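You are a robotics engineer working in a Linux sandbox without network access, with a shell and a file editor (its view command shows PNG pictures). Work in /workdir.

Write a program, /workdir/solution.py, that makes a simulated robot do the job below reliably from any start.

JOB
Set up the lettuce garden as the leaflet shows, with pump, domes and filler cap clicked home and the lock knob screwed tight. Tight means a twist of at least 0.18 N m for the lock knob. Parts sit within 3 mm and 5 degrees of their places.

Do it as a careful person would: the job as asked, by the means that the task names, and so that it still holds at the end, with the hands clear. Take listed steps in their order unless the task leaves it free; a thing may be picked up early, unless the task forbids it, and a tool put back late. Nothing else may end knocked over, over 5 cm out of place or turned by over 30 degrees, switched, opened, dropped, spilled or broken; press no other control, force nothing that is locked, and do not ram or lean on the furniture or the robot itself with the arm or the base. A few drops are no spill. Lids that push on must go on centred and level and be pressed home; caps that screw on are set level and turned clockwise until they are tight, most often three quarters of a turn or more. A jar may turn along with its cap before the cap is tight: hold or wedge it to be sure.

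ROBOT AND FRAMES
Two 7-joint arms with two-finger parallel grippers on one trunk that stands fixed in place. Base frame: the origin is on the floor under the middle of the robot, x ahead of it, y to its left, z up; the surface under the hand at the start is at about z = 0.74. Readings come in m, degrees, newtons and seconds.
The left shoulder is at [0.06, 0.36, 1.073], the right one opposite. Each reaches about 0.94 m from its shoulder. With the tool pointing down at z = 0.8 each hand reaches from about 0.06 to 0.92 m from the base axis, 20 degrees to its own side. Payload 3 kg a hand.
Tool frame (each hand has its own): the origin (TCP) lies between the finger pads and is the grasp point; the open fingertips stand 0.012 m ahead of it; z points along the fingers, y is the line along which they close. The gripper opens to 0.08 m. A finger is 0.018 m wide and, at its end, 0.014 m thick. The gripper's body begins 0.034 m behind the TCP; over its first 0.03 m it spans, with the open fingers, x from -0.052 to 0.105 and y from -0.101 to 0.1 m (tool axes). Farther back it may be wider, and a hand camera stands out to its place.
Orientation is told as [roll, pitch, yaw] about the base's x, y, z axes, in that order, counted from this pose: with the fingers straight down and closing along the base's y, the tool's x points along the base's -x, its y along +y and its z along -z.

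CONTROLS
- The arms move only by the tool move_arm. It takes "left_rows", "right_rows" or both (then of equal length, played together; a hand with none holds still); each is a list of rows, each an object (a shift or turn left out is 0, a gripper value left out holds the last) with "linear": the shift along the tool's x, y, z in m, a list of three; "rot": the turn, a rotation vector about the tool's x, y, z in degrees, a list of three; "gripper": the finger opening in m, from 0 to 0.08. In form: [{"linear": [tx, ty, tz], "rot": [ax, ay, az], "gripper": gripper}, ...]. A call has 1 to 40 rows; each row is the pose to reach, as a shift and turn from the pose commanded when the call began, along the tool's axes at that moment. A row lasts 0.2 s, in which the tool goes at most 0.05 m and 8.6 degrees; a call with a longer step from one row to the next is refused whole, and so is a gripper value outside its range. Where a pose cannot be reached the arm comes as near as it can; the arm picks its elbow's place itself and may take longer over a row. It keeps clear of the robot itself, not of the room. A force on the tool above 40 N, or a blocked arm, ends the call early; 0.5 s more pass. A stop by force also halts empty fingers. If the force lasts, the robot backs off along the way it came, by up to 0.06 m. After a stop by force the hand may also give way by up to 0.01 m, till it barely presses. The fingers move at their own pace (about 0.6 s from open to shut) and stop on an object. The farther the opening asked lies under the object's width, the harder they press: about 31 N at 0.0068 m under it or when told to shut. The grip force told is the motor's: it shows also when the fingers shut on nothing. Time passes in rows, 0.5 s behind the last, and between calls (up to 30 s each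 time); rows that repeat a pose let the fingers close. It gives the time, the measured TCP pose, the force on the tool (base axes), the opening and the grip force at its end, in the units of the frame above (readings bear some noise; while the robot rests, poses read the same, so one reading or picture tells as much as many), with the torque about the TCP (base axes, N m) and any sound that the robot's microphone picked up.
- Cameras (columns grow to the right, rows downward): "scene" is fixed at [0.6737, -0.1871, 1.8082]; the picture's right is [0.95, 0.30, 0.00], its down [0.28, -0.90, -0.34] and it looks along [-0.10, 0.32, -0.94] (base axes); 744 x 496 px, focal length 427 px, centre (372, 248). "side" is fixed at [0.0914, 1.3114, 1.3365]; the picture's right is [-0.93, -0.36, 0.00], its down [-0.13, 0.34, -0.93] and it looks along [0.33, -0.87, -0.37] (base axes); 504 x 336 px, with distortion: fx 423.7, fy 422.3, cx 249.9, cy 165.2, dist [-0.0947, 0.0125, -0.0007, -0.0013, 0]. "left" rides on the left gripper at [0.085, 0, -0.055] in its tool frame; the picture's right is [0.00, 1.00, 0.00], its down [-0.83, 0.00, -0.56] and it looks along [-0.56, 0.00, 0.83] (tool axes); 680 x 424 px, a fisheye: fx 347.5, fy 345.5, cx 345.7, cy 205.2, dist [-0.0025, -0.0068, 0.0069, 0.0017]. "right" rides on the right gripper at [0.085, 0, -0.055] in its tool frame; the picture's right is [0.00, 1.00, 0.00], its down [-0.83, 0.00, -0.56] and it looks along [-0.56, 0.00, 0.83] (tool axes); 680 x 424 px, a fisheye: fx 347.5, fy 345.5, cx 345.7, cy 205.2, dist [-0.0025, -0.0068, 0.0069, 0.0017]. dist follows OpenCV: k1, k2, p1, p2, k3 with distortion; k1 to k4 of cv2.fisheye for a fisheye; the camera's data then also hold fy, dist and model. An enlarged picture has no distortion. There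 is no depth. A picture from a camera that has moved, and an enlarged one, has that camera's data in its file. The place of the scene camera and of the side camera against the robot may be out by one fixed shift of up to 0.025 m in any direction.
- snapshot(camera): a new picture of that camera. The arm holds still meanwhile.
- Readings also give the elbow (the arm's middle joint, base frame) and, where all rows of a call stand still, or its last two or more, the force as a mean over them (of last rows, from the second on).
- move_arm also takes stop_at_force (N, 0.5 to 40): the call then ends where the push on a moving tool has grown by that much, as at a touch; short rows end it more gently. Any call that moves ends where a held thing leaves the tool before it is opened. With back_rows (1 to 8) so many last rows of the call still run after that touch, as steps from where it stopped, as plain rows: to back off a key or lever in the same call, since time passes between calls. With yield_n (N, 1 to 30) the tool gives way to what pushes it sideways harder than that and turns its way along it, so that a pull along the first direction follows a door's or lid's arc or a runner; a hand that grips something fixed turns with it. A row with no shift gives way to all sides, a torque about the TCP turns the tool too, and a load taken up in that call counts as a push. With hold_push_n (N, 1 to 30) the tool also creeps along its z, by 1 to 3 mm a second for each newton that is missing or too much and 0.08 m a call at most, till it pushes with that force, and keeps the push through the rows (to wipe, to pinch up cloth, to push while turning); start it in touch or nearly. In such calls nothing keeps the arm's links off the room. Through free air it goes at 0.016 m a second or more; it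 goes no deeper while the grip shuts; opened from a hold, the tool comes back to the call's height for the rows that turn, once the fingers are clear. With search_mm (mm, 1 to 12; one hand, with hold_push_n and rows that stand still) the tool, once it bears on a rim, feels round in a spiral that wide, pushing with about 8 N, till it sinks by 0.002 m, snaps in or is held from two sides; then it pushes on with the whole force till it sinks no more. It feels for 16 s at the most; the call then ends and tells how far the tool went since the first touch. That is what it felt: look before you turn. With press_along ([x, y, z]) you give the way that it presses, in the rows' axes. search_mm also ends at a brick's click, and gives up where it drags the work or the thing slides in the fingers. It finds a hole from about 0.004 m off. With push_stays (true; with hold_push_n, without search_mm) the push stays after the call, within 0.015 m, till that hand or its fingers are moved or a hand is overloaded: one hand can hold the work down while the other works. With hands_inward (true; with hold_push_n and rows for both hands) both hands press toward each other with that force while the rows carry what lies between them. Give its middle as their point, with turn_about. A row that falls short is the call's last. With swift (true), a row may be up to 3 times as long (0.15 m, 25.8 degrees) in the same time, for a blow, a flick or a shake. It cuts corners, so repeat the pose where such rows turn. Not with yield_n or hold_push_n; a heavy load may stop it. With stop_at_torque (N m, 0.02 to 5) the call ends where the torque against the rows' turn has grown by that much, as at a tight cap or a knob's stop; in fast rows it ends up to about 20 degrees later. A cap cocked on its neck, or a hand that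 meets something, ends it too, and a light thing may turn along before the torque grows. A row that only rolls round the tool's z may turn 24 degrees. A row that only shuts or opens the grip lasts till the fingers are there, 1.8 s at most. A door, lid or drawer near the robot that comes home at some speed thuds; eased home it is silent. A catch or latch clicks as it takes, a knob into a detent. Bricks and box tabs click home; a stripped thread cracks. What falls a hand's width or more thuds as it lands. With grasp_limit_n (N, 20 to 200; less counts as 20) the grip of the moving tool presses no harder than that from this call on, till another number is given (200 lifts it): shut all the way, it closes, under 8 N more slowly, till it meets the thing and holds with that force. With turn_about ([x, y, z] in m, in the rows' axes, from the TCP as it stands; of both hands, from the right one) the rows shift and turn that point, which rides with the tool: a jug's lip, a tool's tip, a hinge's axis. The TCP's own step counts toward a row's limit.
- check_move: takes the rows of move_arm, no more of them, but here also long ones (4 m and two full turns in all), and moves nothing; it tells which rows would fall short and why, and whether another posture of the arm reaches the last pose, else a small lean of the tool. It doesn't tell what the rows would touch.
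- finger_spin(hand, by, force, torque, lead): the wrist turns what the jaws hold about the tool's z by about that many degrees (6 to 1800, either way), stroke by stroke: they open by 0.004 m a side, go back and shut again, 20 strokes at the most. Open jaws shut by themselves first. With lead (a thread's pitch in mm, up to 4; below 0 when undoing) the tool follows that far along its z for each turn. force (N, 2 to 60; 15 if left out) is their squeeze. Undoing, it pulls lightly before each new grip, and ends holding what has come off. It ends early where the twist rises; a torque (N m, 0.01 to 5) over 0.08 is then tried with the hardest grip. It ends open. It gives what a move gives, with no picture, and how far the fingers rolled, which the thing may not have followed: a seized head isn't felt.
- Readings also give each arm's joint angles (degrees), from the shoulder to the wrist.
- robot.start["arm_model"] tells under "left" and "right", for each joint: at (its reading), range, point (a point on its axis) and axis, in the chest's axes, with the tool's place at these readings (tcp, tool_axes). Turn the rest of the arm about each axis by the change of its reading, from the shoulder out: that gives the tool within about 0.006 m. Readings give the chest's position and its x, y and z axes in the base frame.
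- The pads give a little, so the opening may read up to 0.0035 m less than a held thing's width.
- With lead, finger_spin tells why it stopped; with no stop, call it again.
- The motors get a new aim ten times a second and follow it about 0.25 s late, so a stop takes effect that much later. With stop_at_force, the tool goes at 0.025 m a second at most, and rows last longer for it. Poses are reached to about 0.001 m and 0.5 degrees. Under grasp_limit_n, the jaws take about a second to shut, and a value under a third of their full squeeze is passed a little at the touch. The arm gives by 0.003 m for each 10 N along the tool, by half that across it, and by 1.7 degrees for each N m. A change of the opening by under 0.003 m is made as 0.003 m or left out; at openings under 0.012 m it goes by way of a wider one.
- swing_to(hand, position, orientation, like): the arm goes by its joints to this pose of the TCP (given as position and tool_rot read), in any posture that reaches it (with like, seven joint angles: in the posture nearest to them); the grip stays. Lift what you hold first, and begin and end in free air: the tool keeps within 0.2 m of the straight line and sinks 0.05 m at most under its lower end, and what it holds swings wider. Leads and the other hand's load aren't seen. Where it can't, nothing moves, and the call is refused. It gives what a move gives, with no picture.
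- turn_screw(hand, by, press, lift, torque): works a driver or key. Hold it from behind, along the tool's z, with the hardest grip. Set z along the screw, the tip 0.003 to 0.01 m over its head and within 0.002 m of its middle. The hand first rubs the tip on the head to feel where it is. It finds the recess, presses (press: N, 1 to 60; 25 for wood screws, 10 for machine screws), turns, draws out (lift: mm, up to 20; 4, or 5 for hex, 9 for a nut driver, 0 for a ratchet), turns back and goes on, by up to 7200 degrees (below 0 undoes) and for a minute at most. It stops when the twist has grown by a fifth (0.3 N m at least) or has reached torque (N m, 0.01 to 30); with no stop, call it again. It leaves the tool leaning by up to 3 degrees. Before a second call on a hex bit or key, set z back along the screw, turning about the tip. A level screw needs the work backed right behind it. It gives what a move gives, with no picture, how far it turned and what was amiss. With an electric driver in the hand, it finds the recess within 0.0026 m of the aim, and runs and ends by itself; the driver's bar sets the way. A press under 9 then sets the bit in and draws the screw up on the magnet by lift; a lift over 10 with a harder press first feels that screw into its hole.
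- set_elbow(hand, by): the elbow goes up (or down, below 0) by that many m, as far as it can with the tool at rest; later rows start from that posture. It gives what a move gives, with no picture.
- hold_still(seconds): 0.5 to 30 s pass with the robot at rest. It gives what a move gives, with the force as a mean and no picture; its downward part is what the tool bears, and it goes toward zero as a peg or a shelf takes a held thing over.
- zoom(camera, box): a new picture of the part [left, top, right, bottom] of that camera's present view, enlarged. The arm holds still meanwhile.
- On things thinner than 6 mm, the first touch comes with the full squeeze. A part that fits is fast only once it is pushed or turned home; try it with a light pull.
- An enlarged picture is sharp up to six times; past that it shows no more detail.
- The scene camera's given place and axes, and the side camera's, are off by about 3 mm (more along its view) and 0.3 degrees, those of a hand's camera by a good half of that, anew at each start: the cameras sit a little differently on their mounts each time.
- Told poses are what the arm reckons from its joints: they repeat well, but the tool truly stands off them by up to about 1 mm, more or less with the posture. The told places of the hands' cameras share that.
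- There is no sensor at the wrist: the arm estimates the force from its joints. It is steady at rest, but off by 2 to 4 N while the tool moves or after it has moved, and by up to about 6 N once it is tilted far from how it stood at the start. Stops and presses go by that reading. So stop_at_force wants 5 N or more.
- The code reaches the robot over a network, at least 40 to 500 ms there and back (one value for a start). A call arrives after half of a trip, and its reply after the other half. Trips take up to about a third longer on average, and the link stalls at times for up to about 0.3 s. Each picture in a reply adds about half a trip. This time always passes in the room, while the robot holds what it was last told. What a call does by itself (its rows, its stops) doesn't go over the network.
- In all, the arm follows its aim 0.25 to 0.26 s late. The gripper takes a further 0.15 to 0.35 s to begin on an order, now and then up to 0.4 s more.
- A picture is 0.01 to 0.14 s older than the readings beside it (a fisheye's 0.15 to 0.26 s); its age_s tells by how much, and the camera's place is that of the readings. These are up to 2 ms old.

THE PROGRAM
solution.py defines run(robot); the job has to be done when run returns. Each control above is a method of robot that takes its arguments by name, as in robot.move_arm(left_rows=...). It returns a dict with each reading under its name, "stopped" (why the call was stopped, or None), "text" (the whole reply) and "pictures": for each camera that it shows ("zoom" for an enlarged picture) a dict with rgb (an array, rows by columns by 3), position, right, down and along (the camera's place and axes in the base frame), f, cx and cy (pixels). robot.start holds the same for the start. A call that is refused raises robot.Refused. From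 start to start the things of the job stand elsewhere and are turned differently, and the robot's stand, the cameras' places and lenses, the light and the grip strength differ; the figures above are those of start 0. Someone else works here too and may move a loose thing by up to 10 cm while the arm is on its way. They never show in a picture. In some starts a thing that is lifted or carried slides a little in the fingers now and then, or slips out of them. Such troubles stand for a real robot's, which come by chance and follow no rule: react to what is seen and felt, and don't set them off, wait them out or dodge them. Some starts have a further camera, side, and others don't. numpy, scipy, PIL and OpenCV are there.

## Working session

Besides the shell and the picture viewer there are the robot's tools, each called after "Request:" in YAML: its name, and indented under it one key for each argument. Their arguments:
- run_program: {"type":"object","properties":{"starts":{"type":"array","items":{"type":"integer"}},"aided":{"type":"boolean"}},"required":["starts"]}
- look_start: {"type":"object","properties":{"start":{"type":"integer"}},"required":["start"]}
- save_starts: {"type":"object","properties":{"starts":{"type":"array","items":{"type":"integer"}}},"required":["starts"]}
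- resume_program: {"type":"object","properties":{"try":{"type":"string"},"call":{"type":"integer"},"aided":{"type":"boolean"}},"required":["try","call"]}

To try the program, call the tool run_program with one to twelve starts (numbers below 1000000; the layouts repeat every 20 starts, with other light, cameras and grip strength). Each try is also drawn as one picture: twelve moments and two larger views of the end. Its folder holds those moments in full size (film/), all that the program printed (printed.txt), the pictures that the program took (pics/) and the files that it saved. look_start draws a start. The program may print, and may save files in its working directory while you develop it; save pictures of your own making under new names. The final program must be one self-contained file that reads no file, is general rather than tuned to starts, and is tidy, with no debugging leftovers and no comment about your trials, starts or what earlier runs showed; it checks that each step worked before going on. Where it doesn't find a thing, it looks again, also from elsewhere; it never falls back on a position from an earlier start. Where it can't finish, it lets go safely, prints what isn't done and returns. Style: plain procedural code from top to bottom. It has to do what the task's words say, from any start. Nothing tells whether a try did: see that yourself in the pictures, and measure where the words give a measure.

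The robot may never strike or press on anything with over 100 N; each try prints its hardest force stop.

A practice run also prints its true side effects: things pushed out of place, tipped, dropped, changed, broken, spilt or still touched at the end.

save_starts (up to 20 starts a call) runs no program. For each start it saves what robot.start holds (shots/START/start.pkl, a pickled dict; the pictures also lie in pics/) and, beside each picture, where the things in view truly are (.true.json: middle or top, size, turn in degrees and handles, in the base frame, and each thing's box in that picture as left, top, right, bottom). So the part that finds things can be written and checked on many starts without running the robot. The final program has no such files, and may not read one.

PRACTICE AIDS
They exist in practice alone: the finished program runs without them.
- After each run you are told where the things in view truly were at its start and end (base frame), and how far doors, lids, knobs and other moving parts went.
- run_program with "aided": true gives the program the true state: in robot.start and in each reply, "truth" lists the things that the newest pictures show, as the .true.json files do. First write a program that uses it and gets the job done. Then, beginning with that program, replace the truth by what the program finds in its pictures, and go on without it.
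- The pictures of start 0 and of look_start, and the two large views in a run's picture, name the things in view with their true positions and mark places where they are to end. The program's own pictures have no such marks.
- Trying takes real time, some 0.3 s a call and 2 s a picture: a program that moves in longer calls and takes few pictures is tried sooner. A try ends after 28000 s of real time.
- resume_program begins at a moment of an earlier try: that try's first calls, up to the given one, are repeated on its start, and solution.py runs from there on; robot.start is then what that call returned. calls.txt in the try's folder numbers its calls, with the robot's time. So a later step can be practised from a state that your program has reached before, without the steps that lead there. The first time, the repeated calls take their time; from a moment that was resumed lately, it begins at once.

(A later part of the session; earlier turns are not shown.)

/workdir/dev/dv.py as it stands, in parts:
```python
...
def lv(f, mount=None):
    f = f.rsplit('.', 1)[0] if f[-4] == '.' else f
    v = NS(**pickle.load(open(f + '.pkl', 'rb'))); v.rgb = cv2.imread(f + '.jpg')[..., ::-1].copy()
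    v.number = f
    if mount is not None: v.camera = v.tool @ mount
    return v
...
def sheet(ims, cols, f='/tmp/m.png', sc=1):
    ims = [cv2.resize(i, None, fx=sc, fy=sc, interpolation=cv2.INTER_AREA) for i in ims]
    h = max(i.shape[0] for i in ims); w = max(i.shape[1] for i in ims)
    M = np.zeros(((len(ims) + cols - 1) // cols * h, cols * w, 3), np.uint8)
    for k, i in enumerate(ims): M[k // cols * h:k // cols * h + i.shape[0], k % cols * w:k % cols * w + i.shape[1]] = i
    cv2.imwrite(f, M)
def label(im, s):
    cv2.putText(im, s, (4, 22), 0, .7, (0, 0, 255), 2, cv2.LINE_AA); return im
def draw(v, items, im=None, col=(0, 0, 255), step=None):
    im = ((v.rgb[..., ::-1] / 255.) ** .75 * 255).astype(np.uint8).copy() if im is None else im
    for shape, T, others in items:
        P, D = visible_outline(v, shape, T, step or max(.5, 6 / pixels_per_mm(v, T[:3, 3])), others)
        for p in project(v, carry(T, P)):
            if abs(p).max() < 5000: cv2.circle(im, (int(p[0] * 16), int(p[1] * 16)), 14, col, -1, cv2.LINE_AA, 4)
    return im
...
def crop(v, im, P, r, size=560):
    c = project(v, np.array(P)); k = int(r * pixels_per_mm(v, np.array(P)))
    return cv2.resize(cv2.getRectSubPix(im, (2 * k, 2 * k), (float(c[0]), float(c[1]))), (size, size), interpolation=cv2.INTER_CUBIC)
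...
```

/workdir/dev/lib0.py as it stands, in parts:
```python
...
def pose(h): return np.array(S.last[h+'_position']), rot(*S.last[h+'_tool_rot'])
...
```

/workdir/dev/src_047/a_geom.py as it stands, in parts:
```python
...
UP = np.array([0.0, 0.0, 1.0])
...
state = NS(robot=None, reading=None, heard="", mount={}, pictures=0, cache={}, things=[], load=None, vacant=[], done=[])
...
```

```bash
cd /workdir; for r in runs/050*; do echo == $r; grep -v '^   \.' $r/log.txt | sed -n '/DROP/,$p' | cut -c1-130; done; cat > dev/t_drop.py <<'E'
exec(open('/workdir/dev/dv.py').read())
ims=[]
for r in sorted(glob.glob('runs/050*')):
    fs = sorted(glob.glob(r+'/v*_glance.pkl')); fs=[f for f in fs if int(os.path.basename(f)[1:4])>23]
    v = lv(fs[1]); state.things=v.things; b=[t for t in v.things if t.kind=='base'][0]
    ims.append(label(crop(v, draw(v, []), b.pose[:3,3]+UP*.03, 110, 450), r[-3:]))
sheet(ims,3)
E
python dev/t_drop.py
```

```text
== runs/050_start141
#94 v22 c49 DROP 0 0
#98 v23 c50 hold SLID pump 0.0798 0.279 [ 7.05 -0.01  5.55] [-0.14 11.79 -3.45] err -
#98 v23 c50 TROUBLE pump the pump has left the fingers
#159 v39 c159 survey {'pump': 1} base:0.66 deck:0.83 hood:0.91 post:0.72 cap:0.77 gauge:0.68 knob:0.71 basket:0.77 basket:0.74 bas
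#189 v47 c241 survey {'pump': 1} base:0.66 deck:0.83 hood:0.91 post:0.72 cap:0.77 gauge:0.68 knob:0.71 basket:0.77 basket:0.74 bas
#219 v55 c351 survey {'pump': 1} base:0.66 deck:0.83 hood:0.91 post:0.72 cap:0.77 gauge:0.68 knob:0.71 basket:0.77 basket:0.74 bas
#223 v55 c351 real 655 calls 223
== runs/050_start144
#94 v22 c52 DROP 0 0
#98 v23 c53 hold kept pump 0.393 0.337 [-0.49  0.31 -0.27] [-0.19 -0.5  -1.27] err -
#98 v23 c53 TROUBLE pump the pump has left the fingers
#112 v25 c54 seek pump 2 0.894 [-0.99 -2.27  0.08] err -
#112 v25 c54 way pump hand=right yaw=270 lean=0 turn=-180 effort=65.5
#131 v30 c59 calibrated right 0.841 [-0.8   0.08  1.95] err -
#143 v33 c61 pinned base 0.586 0.681 [-0.22 -1.29 -0.39] err -
#147 v34 c61 sight pump 0.845 [0.73 0.53 2.33] err -
#151 v35 c61 again pump 0.741 0.637 [-0.13 -0.01  0.17] [ 0.12 -0.12  0.31] err -
#153 v35 c62 gripped pump 0.0077 [-0.13  0.22  0.51]
#158 v36 c62 hold kept pump 0.921 0.921 [-0.29  0.18 -0.56] [ 0.28  0.18 -0.02] err -
#162 v38 c62 host base 0.579 [-0.38  0.1   0.3 ] 0.157 err -
#165 v38 c62 entry pump  [ 0.09 -0.27  3.76]
#166 v38 c62 press pump 25 [0.79 0.23 0.36] heard: snap
#167 v38 c62 let go pump 13.6 30
#172 v39 c62 placed pump 0.855 [0.41 0.07 0.07] 0.36 False err -
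#178 v39 c62 real 302 calls 178
== runs/050_start145
#124 v30 c53 DROP 0 0
#128 v31 c53 hold kept pump 0.402 0.441 [ 0.09 -0.31  0.03] [ 0.22  0.14 -0.62] err -
#128 v31 c53 TROUBLE pump the pump has left the fingers
#140 v33 c54 seek pump 2 0.852 [0.36 0.68 0.05] err -
#140 v33 c54 way pump hand=left yaw=270 lean=0 turn=-180 effort=72.7
#152 v36 c56 pinned base 0.682 0.777 [-0.04  0.23  0.56] err -
#156 v37 c57 sight pump 0.851 [-0.01 -0.05  3.57] err -
#160 v38 c57 again pump 0.79 0.791 [-0.31  0.01  0.39] [ 0.31  0.08 -0.15] err -
#162 v38 c57 gripped pump 0.0076 [ 0.13  0.23 -0.32]
#167 v39 c57 hold kept pump 0.912 0.92 [-0.28 -0.03  0.6 ] [-0.42  0.13 -0.78] err -
#171 v41 c57 host base 0.552 [-0.03 -0.33  0.84] 0.142 err -
#174 v41 c57 entry pump  [-0.33 -0.06  3.27]
#175 v41 c57 press pump 25 [ 0.77 -0.26  0.17] heard: snap
#176 v41 c57 let go pump 13.6 30
#181 v42 c57 placed pump 0.83 [ 0.11 -0.03  0.44] 0.365 False err -
#187 v42 c57 real 300 calls 187
== runs/050_start146
#94 v22 c52 DROP 0 0
#98 v23 c52 hold kept pump 0.251 0.289 [ 0.18 -0.1  -0.02] [ 0.02  0.13 -1.21] err -
#98 v23 c52 TROUBLE pump the pump has left the fingers
#110 v25 c53 seek pump 2 0.882 [-0.23 -0.2   0.01] err -
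#110 v25 c53 way pump hand=left yaw=330 lean=0 turn=0 effort=67.3
#122 v28 c55 pinned base 0.741 0.831 [ 0.1   0.11 -0.67] err -
#126 v29 c55 sight pump 0.854 [0.25 0.47 2.17] err -
#130 v30 c56 again pump 0.796 0.791 [-0.42  0.02  0.53] [ 0.23  0.01 -0.15] err -
#132 v30 c56 gripped pump 0.0072 [-0.43 -0.13 -0.01]
#137 v31 c56 hold kept pump 0.877 0.879 [-0.25  0.43 -0.13] [ 0.3  -0.54  0.61] err -
#141 v33 c56 host base 0.65 [0.06 0.06 0.04] 0.043 err -
#144 v33 c56 entry pump  [-0.25  0.06  3.3 ]
#145 v33 c56 press pump 25 [ 0.55 -0.04  0.  ] heard: snap
#146 v33 c56 let go pump 14 14.3
#151 v34 c56 placed pump 0.855 [-0.08 -0.05  0.26] 0.338 False err -
#157 v34 c56 real 257 calls 157
== runs/050_start147
#94 v22 c55 DROP -0.012 0
#98 v23 c55 hold kept pump 0.468 0.552 [ 0.63 -0.43  0.06] [ 0.    0.83 -1.02] err -
#98 v23 c55 TROUBLE pump the pump has left the fingers
#112 v25 c56 seek pump 2 0.873 [0.31 2.4  0.02] err -
#112 v25 c56 way pump hand=right yaw=270 lean=0 turn=-180 effort=70.8
#131 v30 c61 calibrated right 0.892 [0.28 1.13 2.34] err -
#143 v33 c63 pinned base 0.659 0.714 [-0.96  1.05 -2.71] err -
#147 v34 c64 sight pump 0.88 [0.49 0.81 0.43] err -
#151 v35 c64 again pump 0.758 0.78 [-0.15  0.01  0.14] [ 0.37  0.14 -0.24] err -
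#153 v35 c64 gripped pump 0.0074 [-0.03  0.03  1.21]
#158 v36 c64 hold kept pump 0.918 0.918 [-0.39  0.05  1.12] [-0.1   0.36 -0.33] err -
#162 v38 c64 host base 0.435 [0.45 0.03 0.04] 0.0522 err -
#165 v38 c64 entry pump  [ 0.08 -0.18  4.64]
#166 v38 c64 press pump 25 [ 0.68  0.32 -1.96] heard: snap
#167 v38 c64 let go pump 14.3 30
#172 v39 c64 placed pump 0.838 [-0.22 -0.09 -2.01] 0.428 False err -
#178 v39 c64 real 296 calls 178
== runs/050_start148
#94 v22 c52 DROP 0 0
#98 v23 c53 hold SLID pump 0.0218 0.246 [ 6.8   0.22 10.35] [-0.23  5.06  1.44] err -
#98 v23 c53 TROUBLE pump the pump has left the fingers
#117 v27 c98 seek pump 4 0.505 [ 3.96 49.07 -0.01] err -
#117 v27 c98 way pump hand=left yaw=285 lean=0 turn=0 effort=67.5
#129 v30 c100 pinned base 0.787 0.855 [ 0.   -0.06 -0.26] err -
#133 v31 c100 sight pump 0.311 [ 1.4  -3.09  0.09] err -
#133 v31 c100 TROUBLE pump the pump is not where it was
#193 v47 c233 survey {'pump': 1} base:0.74 deck:0.89 hood:0.94 post:0.68 cap:0.72 gauge:0.73 knob:0.66 basket:0.74 basket:0.74 bas
#223 v55 c305 survey {'pump': 1} base:0.74 deck:0.89 hood:0.94 post:0.68 cap:0.72 gauge:0.73 knob:0.66 basket:0.74 basket:0.74 bas
#253 v63 c416 survey {'pump': 1} base:0.74 deck:0.89 hood:0.94 post:0.68 cap:0.72 gauge:0.73 knob:0.66 basket:0.74 basket:0.74 bas
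#257 v63 c416 real 778 calls 257
```

View /tmp/m.png

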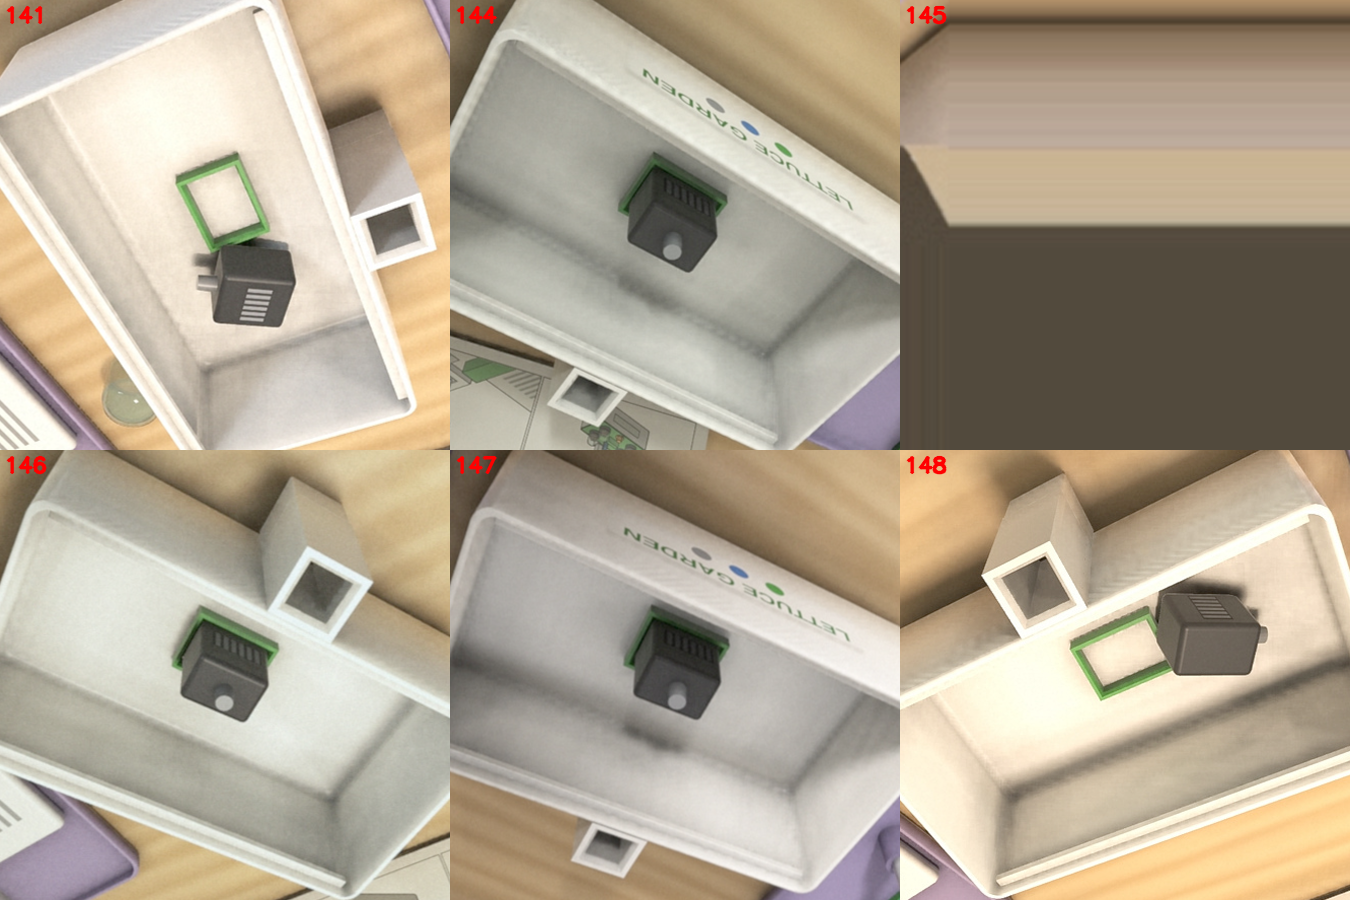

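```bash
cd /workdir && cp -r src dev/src_050 && ls src dev runs | head -150 && cat dev/final.sh && wc -l src/*.py
```

```text
dev:
cal1.py
cal2.py
cal3.pkl
cal3.py
cal4.py
cal5.py
dv.py
ed.py
ends.py
final.sh
final_029.py
final_043.py
g_work_old.py
holdstat.py
hook.py
lib0.py
m_aided.py
m_deck.py
m_drop.py
m_probe.py
m_run.py
m_survey.py
m_torque.py
mk.sh
mont.py
probe.sh
rep.py
src_013
src_019
src_020
src_022
src_025
src_029
src_043
src_047
src_050
t_all.sh
t_cal.py
t_cal141.py
t_cal2.py
t_cal2r.py
t_cham.py
t_drop.py
t_guide.py
t_ho.py
t_hold.py
t_host.py
t_host2.py
t_hunt.py
t_insp.py
t_pin.py
t_pin2.py
t_plan.py
t_post.py
t_post2.py
t_post3.py
t_repl.py
t_stock.py
t_stock2.py
t_stuck.py
trace.py
vis.py

runs:
002_start3
003_start4
004_start0
005_start0
006_start0
007_start2
008_start13
008_start22
008_start4
008_start7
009_start4
010_start4
011_start0
011_start1
011_start13
011_start14
011_start15
011_start19
011_start6
011_start9
012_start4
012_start5
012_start7
013_start21
013_start23
013_start26
013_start28
013_start29
013_start30
013_start32
013_start35
014_start30
015_start40
015_start42
015_start43
015_start47
015_start52
015_start54
015_start56
015_start57
015_start58
015_start59
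016_start58
017_start58
018_start60
018_start66
019_start61
019_start62
019_start63
019_start64
019_start65
019_start66
019_start67
019_start78
020_start61
020_start62
020_start63
020_start64
020_start66
020_start78
021_start66
021_start68
021_start70
021_start71
021_start72
021_start78
022_start68
022_start73
022_start74
022_start75
022_start76
022_start77
023_start68
023_start74
023_start77
023_start79
023_start80
023_start81
024_start77
024_start82
024_start83
024_start84
024_start85
024_start86
025_start77
#!/bin/bash
cd /workdir; cat src/[a-z]_*.py | grep -vE '^\s*note\(' > ${1:-solution.py}; python -m py_compile ${1:-solution.py} && wc -l ${1:-solution.py}; awk 'length>120{print FILENAME": "FNR": "length}' ${1:-solution.py}
   95 src/a_geom.py
  156 src/b_parts.py
  166 src/c_fit.py
  168 src/d_arm.py
  223 src/e_find.py
  102 src/f_plan.py
  169 src/g_look.py
  470 src/h_work.py
 1549 total
```

```bash
cd /workdir && dev/final.sh && cp solution.py dev/final_051.py && sed -n 1,420p solution.py
```

```text
1523 solution.py
"""Sets up the lettuce garden, step by step as the leaflet shows.

Every part is found by fitting a wire model of it to the pictures of the hand cameras. It is then
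gripped, measured again in the fingers, brought over its place, felt into it and checked.
Poses are 4 x 4 matrices in metres; the parts' own shapes are in millimetres.
"""
from itertools import chain, islice
from types import SimpleNamespace as NS

import cv2
import numpy as np
from numpy.linalg import inv, norm
from scipy.ndimage import maximum_filter, median_filter
from scipy.spatial.transform import Rotation

MM = 0.001
UP = np.array([0.0, 0.0, 1.0])
TABLE = 0.740
TRAY = TABLE + 4 * MM
TOOL_DOWN = np.diag([-1.0, 1.0, -1.0])
HANDS = ("left", "right")

state = NS(robot=None, reading=None, heard="", mount={}, pictures=0, cache={}, things=[], load=None, vacant=[], done=[])


class Trouble(Exception):
    """A step went wrong in a way that calls for a fresh look."""


class Impasse(Exception):
    """The job cannot go on."""


# ---------------------------------------------------------------- poses

def frame(position=(0, 0, 0), turn=np.eye(3)):
    pose = np.eye(4)
    pose[:3, :3], pose[:3, 3] = turn, position
    return pose


def spin(vector):
    return Rotation.from_rotvec(vector, degrees=True).as_matrix()


def euler(roll, pitch, yaw):
    return Rotation.from_euler("xyz", [roll, pitch, yaw], degrees=True).as_matrix()


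def upright(position, yaw=0.0):
    return frame(position, spin([0, 0, yaw]))


def offset(x=0.0, y=0.0, z=0.0, yaw=0.0):
    return upright(np.array([x, y, z]) * MM, yaw)


def raised(pose, height):
    return frame(pose[:3, 3] + UP * height, pose[:3, :3])


def around(pose, step):
    """The pose and its eight neighbours, step mm away."""
    return [pose @ offset(x, y) for x in (-step, 0, step) for y in (-step, 0, step)]


def nudged(pose, change):
    """The pose shifted by change[:3] mm and turned about its origin by change[3:] degrees."""
    return frame(pose[:3, 3] + np.asarray(change[:3]) * MM, spin(change[3:]) @ pose[:3, :3])


def carry(pose, points):
    return np.asarray(points) @ pose[:3, :3].T + pose[:3, 3]


def unit(vectors):
    return vectors / np.maximum(norm(vectors, axis=-1, keepdims=True), 1e-12)


def heading(vector):
    return np.degrees(np.arctan2(vector[1], vector[0]))


def wrapped(angle):
    return (angle + 180) % 360 - 180


def angle_between(a, b):
    return np.degrees(np.arccos(np.clip(unit(a) @ unit(b), -1, 1)))


def apart(a, b):
    """The level distance between two poses."""
    return norm(a[:2, 3] - b[:2, 3])


# ---------------------------------------------------------------- shapes

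def box(low, high, fillet=0.0, trim=1.0, cut=False, drawn=True):
    return NS(form="box", low=np.array(low, float), high=np.array(high, float), fillet=fillet, trim=trim,
              cut=cut, drawn=drawn)


def block(half_x, half_y, bottom, top, x=0.0, y=0.0, **options):
    return box([x - half_x, y - half_y, bottom], [x + half_x, y + half_y, top], **options)


def lathe(profile, rings, x=0.0, y=0.0, cut=False, ripple=0.0):
    """A round body from (radius, height) pairs; rings are the pairs that show as an edge, ripple is its fluting."""
    return NS(form="lathe", profile=np.array(profile, float), rings=rings, at=np.array([x, y, 0.0]), cut=cut,
              drawn=True, ripple=ripple)


def bore(radius, bottom, top, x=0.0, y=0.0, rings=(1, 2)):
    return lathe([(radius, bottom - 2), (radius, bottom), (radius, top), (radius, top + 2)], rings, x, y, cut=True)


def line(start, end, printed=False):
    return NS(form="line", start=np.array(start, float), end=np.array(end, float), printed=printed)


def rectangle(half_x, half_y, z, x=0.0, y=0.0, trim=1.0):
    return ([line([x - half_x + trim, y + s * half_y, z], [x + half_x - trim, y + s * half_y, z]) for s in (-1, 1)]
            + [line([x + s * half_x, y - half_y + trim, z], [x + s * half_x, y + half_y - trim, z]) for s in (-1, 1)])


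RIM = 2.9
BASKET_HOLES = [(-62, -27), (-62, 27), (62, -27), (62, 27)]
CAP_HOLE, GAUGE_HOLE, SOCKET = (0, -36), (0, 36), (0, 74.1)
SLATS = [first + side * 8.125 * k for first, side in ((30.3, 1), (-33.3, -1)) for k in range(7)]
DOME_TOP = [(18.15 * np.cos(a), 23.8 + 11.9 * np.sin(a)) for a in np.radians(np.arange(0, 90, 14.8))]

SHAPES = {
    "base": [block(105, 60, 0, 84.7, drawn=False), block(102, 57, 4, 95, cut=True, drawn=False),
             *rectangle(105, 60, 84.7, trim=7), *rectangle(105 - RIM, 60 - RIM, 84.7, trim=7),
             *rectangle(105, 60, 0, trim=7),
             line([-94, 52.1, 79], [94, 52.1, 79]), line([-94, -52.1, 79], [94, -52.1, 79]),
             block(14.1, 14.1, 0, 85, *SOCKET), block(9.3, 9.3, 25, 95, *SOCKET, cut=True, drawn=False),
             *rectangle(11.3, 11.3, 85, *SOCKET),
             block(21.6, 16.6, 4.2, 13.7), block(18.6, 13.6, 4, 20, cut=True, drawn=False),
             *rectangle(18.6, 13.6, 4.4)],
    "deck": [block(101.5, 56.5, -6, 0, trim=6), *[bore(15.4, -6, 0, *hole) for hole in BASKET_HOLES],
             bore(6.12, -6, 0, *GAUGE_HOLE), bore(10.8, -6, 0, *CAP_HOLE), block(21.7, 6, -3, 20, fillet=2.5)],
    "pump": [block(18, 13, 0, 38, fillet=2.9), lathe([(4, 38), (4, 48)], [1])],
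    "cap": [lathe([(8.6, 0), (10.3, 2), (10.3, 7), (14.5, 7.01), (14.5, 10), (8, 10.01), (8, 24)], [4, 6])],
    "gauge": [lathe([(5.8, 0), (5.8, 55), (9.5, 55.01), (9.5, 58.3), (7, 58.31), (7, 80.3), (5, 83.3)], [3])],
    "basket": [lathe([(11.9, 0), (15, 40), (19, 40.01), (19, 52), (15, 52.01), (15, 55)], [3, 5]),
               bore(12.1, 20, 55, rings=[2])],
    "plug": [lathe([(7.3, 0), (8.6, 3), (11.4, 60)], [2])],
    "dome": [lathe([(18.15, 0), *DOME_TOP], [1])],
    "post": [block(9, 9, 2, 200), block(6, 6, 200, 217.9), block(5, 5, 210, 219.4),
             lathe([(2.8, 219.4), (2.8, 229.8), (1.8, 231)], [2])],
    "hood": [block(100, 45, 0, 11.5, 0, -74.2, fillet=4.5, trim=4), block(11, 37.5, 4, 26.8, 0, -71.3, fillet=4),
             block(16.2, 16.2, 0, 19), block(6.1, 6.1, -2, 25, cut=True, drawn=False), *rectangle(6.1, 6.1, 19),
             block(16, 9, 2, 10, 0, -25, drawn=False),
             *[line([x, -98, 11.5], [x, -50, 11.5], printed=True) for slat in SLATS for x in (slat - 1.8, slat + 1.8)],
             *[line([x - 1, y, 11.5], [x + 1, y, 11.5], printed=True) for x in SLATS for y in (-99.2, -49.2)]],
    "knob": [lathe([(7.3, 0), (7.3, 13.1), (14.7, 13.11), (14.7, 24.5), (13.2, 26)], [3, 4], ripple=0.75)],
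}


def depth_in(shape, points):
    """How deep points lie inside a shape; below zero outside it."""
    x, y, z = np.moveaxis(points, -1, 0).astype(np.float32, order="C")
    depth = np.full_like(x, -1000)
    for piece in shape:
        if piece.form == "box":
            over = [np.maximum(low - along, along - high) + piece.fillet
                    for along, low, high in zip((x, y, z), piece.low.tolist(), piece.high.tolist())]
            outside = np.sqrt(sum(np.maximum(each, 0) ** 2 for each in over))
            inside = piece.fillet - outside - np.minimum(np.maximum(np.maximum(over[0], over[1]), over[2]), 0)
        elif piece.form == "lathe":
            radii, heights = piece.profile.T
            inside = np.interp(z, heights, radii) - np.sqrt((x - piece.at[0]) ** 2 + (y - piece.at[1]) ** 2)
            inside = np.minimum(inside, np.minimum(z - heights[0], heights[-1] - z))
        else:
            continue
        depth = np.minimum(depth, -inside) if piece.cut else np.maximum(depth, inside)
    return depth


def stretch(start, end, step, trim=0.0):
    length = norm(end - start)
    count = max(1, int((length - 2 * trim) / step))
    shares = (trim + (length - 2 * trim) * (np.arange(count) + 0.5) / count) / length
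    return start + shares[:, None] * (end - start), np.tile((end - start) / length, (count, 1))


def box_outline(piece, eye, step):
    corners = (piece.low + piece.fillet, piece.high - piece.fillet)
    for axis in range(3):
        across = [(axis + 1) % 3, (axis + 2) % 3]
        for sides in ((0, 0), (0, 1), (1, 0), (1, 1)):
            start, end = corners[0].copy(), corners[1].copy()
            start[across] = end[across] = [corners[side][k] for side, k in zip(sides, across)]
            if norm(end - start) < 2 * piece.trim + 2:
                continue
            points, ways = stretch(start, end, step, piece.trim)
            if not piece.fillet:
                yield points, ways
                continue
            for sign in (1, -1):
                outward = sign * unit(np.cross(ways, eye - points))
                grazed = (outward[:, across] * (np.array(sides) - 0.5) >= 0).all(1)
                yield (points + outward * piece.fillet)[grazed], ways[grazed]


def lathe_outline(piece, eye, step):
    eye = eye - piece.at
    spans = np.diff(np.vstack([piece.profile[0] * [0, 1], piece.profile, piece.profile[-1] * [0, 1]]), axis=0)
    for index, (radius, z) in enumerate(piece.profile):
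        angles = np.linspace(0, 2 * np.pi, max(12, int(6.28 * radius / step)), endpoint=False)
        cos, sin = np.cos(angles), np.sin(angles)
        below, above = ((eye[0] * cos + eye[1] * sin - radius) * rise > (eye[2] - z) * run
                        for run, rise in spans[index:index + 2])
        shown = ((below != above) & (not piece.cut)) | (index in piece.rings)
        yield (piece.at + np.c_[radius * cos, radius * sin, z + 0 * cos])[shown], np.c_[-sin, cos, 0 * cos][shown]
    for start, end in zip(piece.profile[:-1], piece.profile[1:]):
        if piece.cut or end[1] - start[1] < 0.1:
            continue
        points, ways = stretch(start, end, step)
        cos = (points[:, 0] - (points[:, 1] - eye[2]) * ways[:, 0] / ways[:, 1]) / max(norm(eye[:2]), 1e-6)
        points, ways, cos = points[abs(cos) < 1], ways[abs(cos) < 1], cos[abs(cos) < 1]
        for sign in (1, -1):
            angles = np.arctan2(eye[1], eye[0]) + sign * np.arccos(cos)
            outward = np.c_[np.cos(angles), np.sin(angles)]
            yield piece.at + np.c_[points[:, :1] * outward, points[:, 1]], np.c_[ways[:, :1] * outward, ways[:, 1]]


def outline(shape, eye, step):
    """Points on the edges and silhouettes of a shape as seen from eye, with their directions."""
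    runs = []
    for piece in shape:
        if piece.form == "line":
            runs.append(stretch(piece.start, piece.end, step))
        elif piece.drawn:
            runs += (box_outline if piece.form == "box" else lathe_outline)(piece, eye, step)
    return np.vstack([points for points, _ in runs]), np.vstack([ways for _, ways in runs])


def fingers(width):
    half = width / MM / 2
    return [piece for side in (-1, 1) for piece in (block(9.5, 7, -7, 12, 0, side * (half + 7)),
                                                    block(11, 9, -34, -7, 0, side * (half + 17)))]


HAND_BODY = [block(24, 102, -150, -34), box([0, -20, -100], [106, 20, -36]), box([-52, -18, -100], [0, 18, -38]),
             block(46, 46, -280, -100)]
EYES = [np.array([x, y, 1]) * 1000.0 for x in (-1, 1) for y in (-1, 1)]
HULLS = {kind: np.unique(np.vstack([outline(shape, eye, 6)[0] for eye in EYES]).round(), axis=0) * MM
         for kind, shape in SHAPES.items()}

# ---------------------------------------------------------------- seeing

CACHE_BYTES = 45e6
WIDE = (3, 2, 1.2, 0.7, 0.5)
FINE = (1.5, 1, 0.7, 0.5)
SIGHT_STEPS = np.r_[1:8:1.0, 8:50:3.0, 50:150:5.0, 150:280:12.0]


def project(view, points, camera=None):
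    seen = carry(inv(view.camera if camera is None else camera), points)
    return seen[..., :2] / seen[..., 2:] * view.f + view.centre


def in_picture(view, pixels, margin=6):
    (height, width), columns, rows = view.rgb.shape[:2], pixels[..., 0], pixels[..., 1]
    return (columns > margin) & (columns < width - 1 - margin) & (rows > margin) & (rows < height - 1 - margin)


def pixels_per_mm(view, point):
    return view.f * MM / norm(point - view.camera[:3, 3])


def shrunk(view, scale):
    """The picture at a smaller scale, in tones that make edges in shadow as strong as lit ones."""
    small = cv2.resize(view.rgb.astype(np.float32), None, fx=scale, fy=scale, interpolation=cv2.INTER_AREA)
    return 100 * np.log(small + 25)


def sample(image, pixels):
    return cv2.remap(image, pixels.astype(np.float32), None, cv2.INTER_LINEAR, borderMode=cv2.BORDER_REPLICATE)


def unhidden(view, points, hiding):
    """Which of the points no (shape, pose, margin) in hiding covers in this view."""
    clear = np.ones(len(points), bool)
    toward = unit(view.camera[:3, 3] - points)
    for shape, pose, margin in hiding:
        starts, ways = (points - pose[:3, 3])[clear] @ pose[:3, :3] / MM, toward[clear] @ pose[:3, :3]
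        steps = np.maximum(-(starts * ways).sum(1) - 100, 0) + SIGHT_STEPS[:, None]
        sight = starts.T[:, None] + ways.T[:, None] * steps
        clear[clear] = depth_in(shape, np.moveaxis(sight, 0, -1)).max(0) < margin
    return clear


def visible_outline(view, shape, pose, step, others=()):
    """The outline that neither the fingers nor other (shape, pose) pairs hide, in the shape's axes and in metres."""
    points, ways = outline(shape, carry(inv(pose), view.camera[:3, 3]) / MM, step)
    placed = carry(pose, points * MM)
    shown = abs((unit(view.camera[:3, 3] - placed) * (ways @ pose[:3, :3].T)).sum(1)) < 0.97
    shown[shown] = unhidden(view, placed[shown], [(shape, pose, 0.12), (fingers(view.opening), view.tool, -0.6),
                                                  *[(other, place, -0.6) for other, place in others]])
    return points[shown] * MM, ways[shown]


def edge_maps(view, scale):
    """For eight directions, how clearly an edge runs that way at each pixel, from 0 to 255."""
    tones = cv2.GaussianBlur(shrunk(view, scale), (0, 0), 0.7)
    across, down = (cv2.Sobel(tones, -1, 1 - k, k) / 8 for k in (0, 1))
    angles = np.arange(8, dtype=np.float32) * np.pi / 8
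    slopes = np.array([np.sqrt(np.square(down * np.cos(a) - across * np.sin(a)) @ np.ones(3, np.float32))
                       for a in angles])
    slopes = np.maximum(slopes - np.roll(slopes, 4, axis=0), 0)
    return np.array([cv2.GaussianBlur(255 * s / (s + 4), (0, 0), 0.8) for s in slopes], np.uint8)


def soft_tones(view, _):
    return cv2.GaussianBlur(shrunk(view, 1), (0, 0), 0.9)


def cached(view, maker, key):
    """maker(view, key), kept while it is among the last few that were asked for."""
    entry = state.cache.pop((view.number, key), None)
    state.cache[view.number, key] = entry = maker(view, key) if entry is None else entry
    while sum(each.nbytes for each in state.cache.values()) > CACHE_BYTES:
        del state.cache[next(iter(state.cache))]
    return entry


def support(view, points, ways, pose, shifts, spacing):
    """How well edges bear out an outline at each of many shifts of its pose, from 0 to 1."""
    if len(points) < 8:
        return np.zeros(len(shifts))
    scale = min(1, 2 * MM / spacing / pixels_per_mm(view, pose[:3, 3]))
    maps = cached(view, edge_maps, 2 ** (np.round(2 * np.log2(scale)) / 2))
    placed = carry(pose, points)
    tangents = project(view, placed + ways @ pose[:3, :3].T * 1e-4) - project(view, placed)
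    directions = np.round(np.arctan2(tangents[:, 1], tangents[:, 0]) / (np.pi / 8)).astype(int) % 8
    seen, moves = carry(inv(view.camera), placed), shifts @ view.camera[:3, :3]
    x, y, z = (np.add.outer(moves[:, k], seen[:, k], dtype=np.float32) for k in range(3))
    columns, rows = (((along / z * view.f + centre + 0.5) * (maps.shape[2] / view.rgb.shape[1])).astype(np.int32)
                     for along, centre in zip((x, y), view.centre.tolist()))
    inside = (columns > 0) & (columns < maps.shape[2] - 1) & (rows > 0) & (rows < maps.shape[1] - 1)
    found = maps.take((directions * maps.shape[1] + rows) * maps.shape[2] + columns, mode="clip") * inside
    return found.sum(1) / 255 / np.maximum(inside.sum(1), 0.7 * len(points))


def nearest_edges(view, points, ways, reach):
    """Looks across an outline for edges, reach pixels each way: their places, normals and strengths."""
    tones = cached(view, soft_tones, "tones")
    pixels = project(view, points)
    tangents = unit(project(view, points + ways * 1e-4) - pixels)
    normals = tangents[:, ::-1] * [-1, 1]
    steps = np.arange(-reach - 2, reach + 3)
    profiles = np.mean([sample(tones, (pixels + tangents * k)[:, None] + normals[:, None] * steps[:, None])
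                        for k in (-4, -2, 0, 2, 4)], axis=0)
    slopes = norm(profiles[:, 2:] - profiles[:, :-2], axis=2) / 2
    before, slope, after, steps = slopes[:, :-2], slopes[:, 1:-1], slopes[:, 2:], steps[2:-2]
    merit = (slope >= before) * (slope > after) * slope / (slope + 5) * np.exp(-(steps / reach) ** 2)
    peak = (np.arange(len(points)), merit.argmax(1))
    bend = np.minimum(before[peak] - 2 * slope[peak] + after[peak], -1e-6)
    shifts = steps[peak[1]] + np.clip((before[peak] - after[peak]) / bend / 2, -0.5, 0.5)
    edges = pixels + normals * shifts[:, None]
    ends = sample(tones, edges[:, None] + tangents[:, None] * np.array([[-1.5], [1.5]]))
    strength = np.maximum(slope[peak] - norm(ends[:, 0] - ends[:, 1], axis=1) / 2, 0) * (merit[peak] > 0)
    return edges, normals, strength ** 2 / (strength ** 2 + 2)


def best(fits):
    return max(fits, key=lambda each: each.merit)


def fit(views, shape, pose, leeway, others=(), reaches=WIDE, about=None, mount_leeway=(1e-4,) * 6):
    """Fits a shape's pose, and if asked the camera's mount, to the edges in the views.

    leeway tells how far the pose may be off, in mm along and degrees round the axes of about. The share of the
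    visible outline that lies on an edge is given as quality for the worst view and as merit for all of them.
    """
    def changed(by):
        return about @ nudged(np.eye(4), by[:6]) @ inv(about) @ pose

    about = frame(pose[:3, 3]) if about is None else about
    mounts = [inv(view.tool) @ view.camera for view in views]
    prior = np.diag(np.r_[leeway, mount_leeway] ** -2.0)
    probes = np.vstack([np.zeros(12), np.eye(12) / 100])
    change, shares = np.zeros(12), [0.0]
    for reach in np.maximum(reaches, 2 * getattr(shape[0], "ripple", 0)):
        placed, misses, slopes, weights, bands = changed(change), [], [], [], []
        for view, mount in zip(views, mounts):
            view.camera = view.tool @ nudged(mount, change[6:])
            scale = pixels_per_mm(view, placed[:3, 3])
            points, ways = visible_outline(view, shape, placed, max(0.8, 5 / scale), others)
            inside = in_picture(view, project(view, carry(placed, points)))
            if inside.sum() < 8:
                continue
            points, ways, band = points[inside], ways[inside], max(3, round(reach * scale))
            edges, normals, strengths = nearest_edges(view, carry(placed, points), ways @ placed[:3, :3].T, band)
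            tried = np.array([((project(view, carry(changed(x), points), view.tool @ nudged(mount, x[6:]))
                                - edges) * normals).sum(1) for x in change + probes])
            misses.append(tried[0])
            slopes.append((tried[1:] - tried[0]).T * 100)
            weights.append(strengths)
            bands.append(np.full(len(points), max(0.8, band / 3.5, scale / 4.5)))
        if not misses:
            break
        ends = np.cumsum([len(each) for each in misses])[:-1]
        misses, slopes, weights, bands = map(np.concatenate, (misses, slopes, weights, bands))
        step = np.zeros(12)
        for _ in range(8):
            trust = weights / (1 + ((misses + slopes @ step) / bands) ** 2) ** 2
            step = -np.linalg.solve(slopes.T @ (slopes * trust[:, None]) + prior,
                                    slopes.T @ (trust * misses) + prior @ change)
        change += step
        shares = [each.mean() for each in np.split(weights * (abs(misses + slopes @ step) < 1.5 * bands), ends)]
    return NS(pose=changed(change), mount=nudged(mounts[0], change[6:]), quality=min(shares), merit=np.mean(shares))


# ---------------------------------------------------------------- arms
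```

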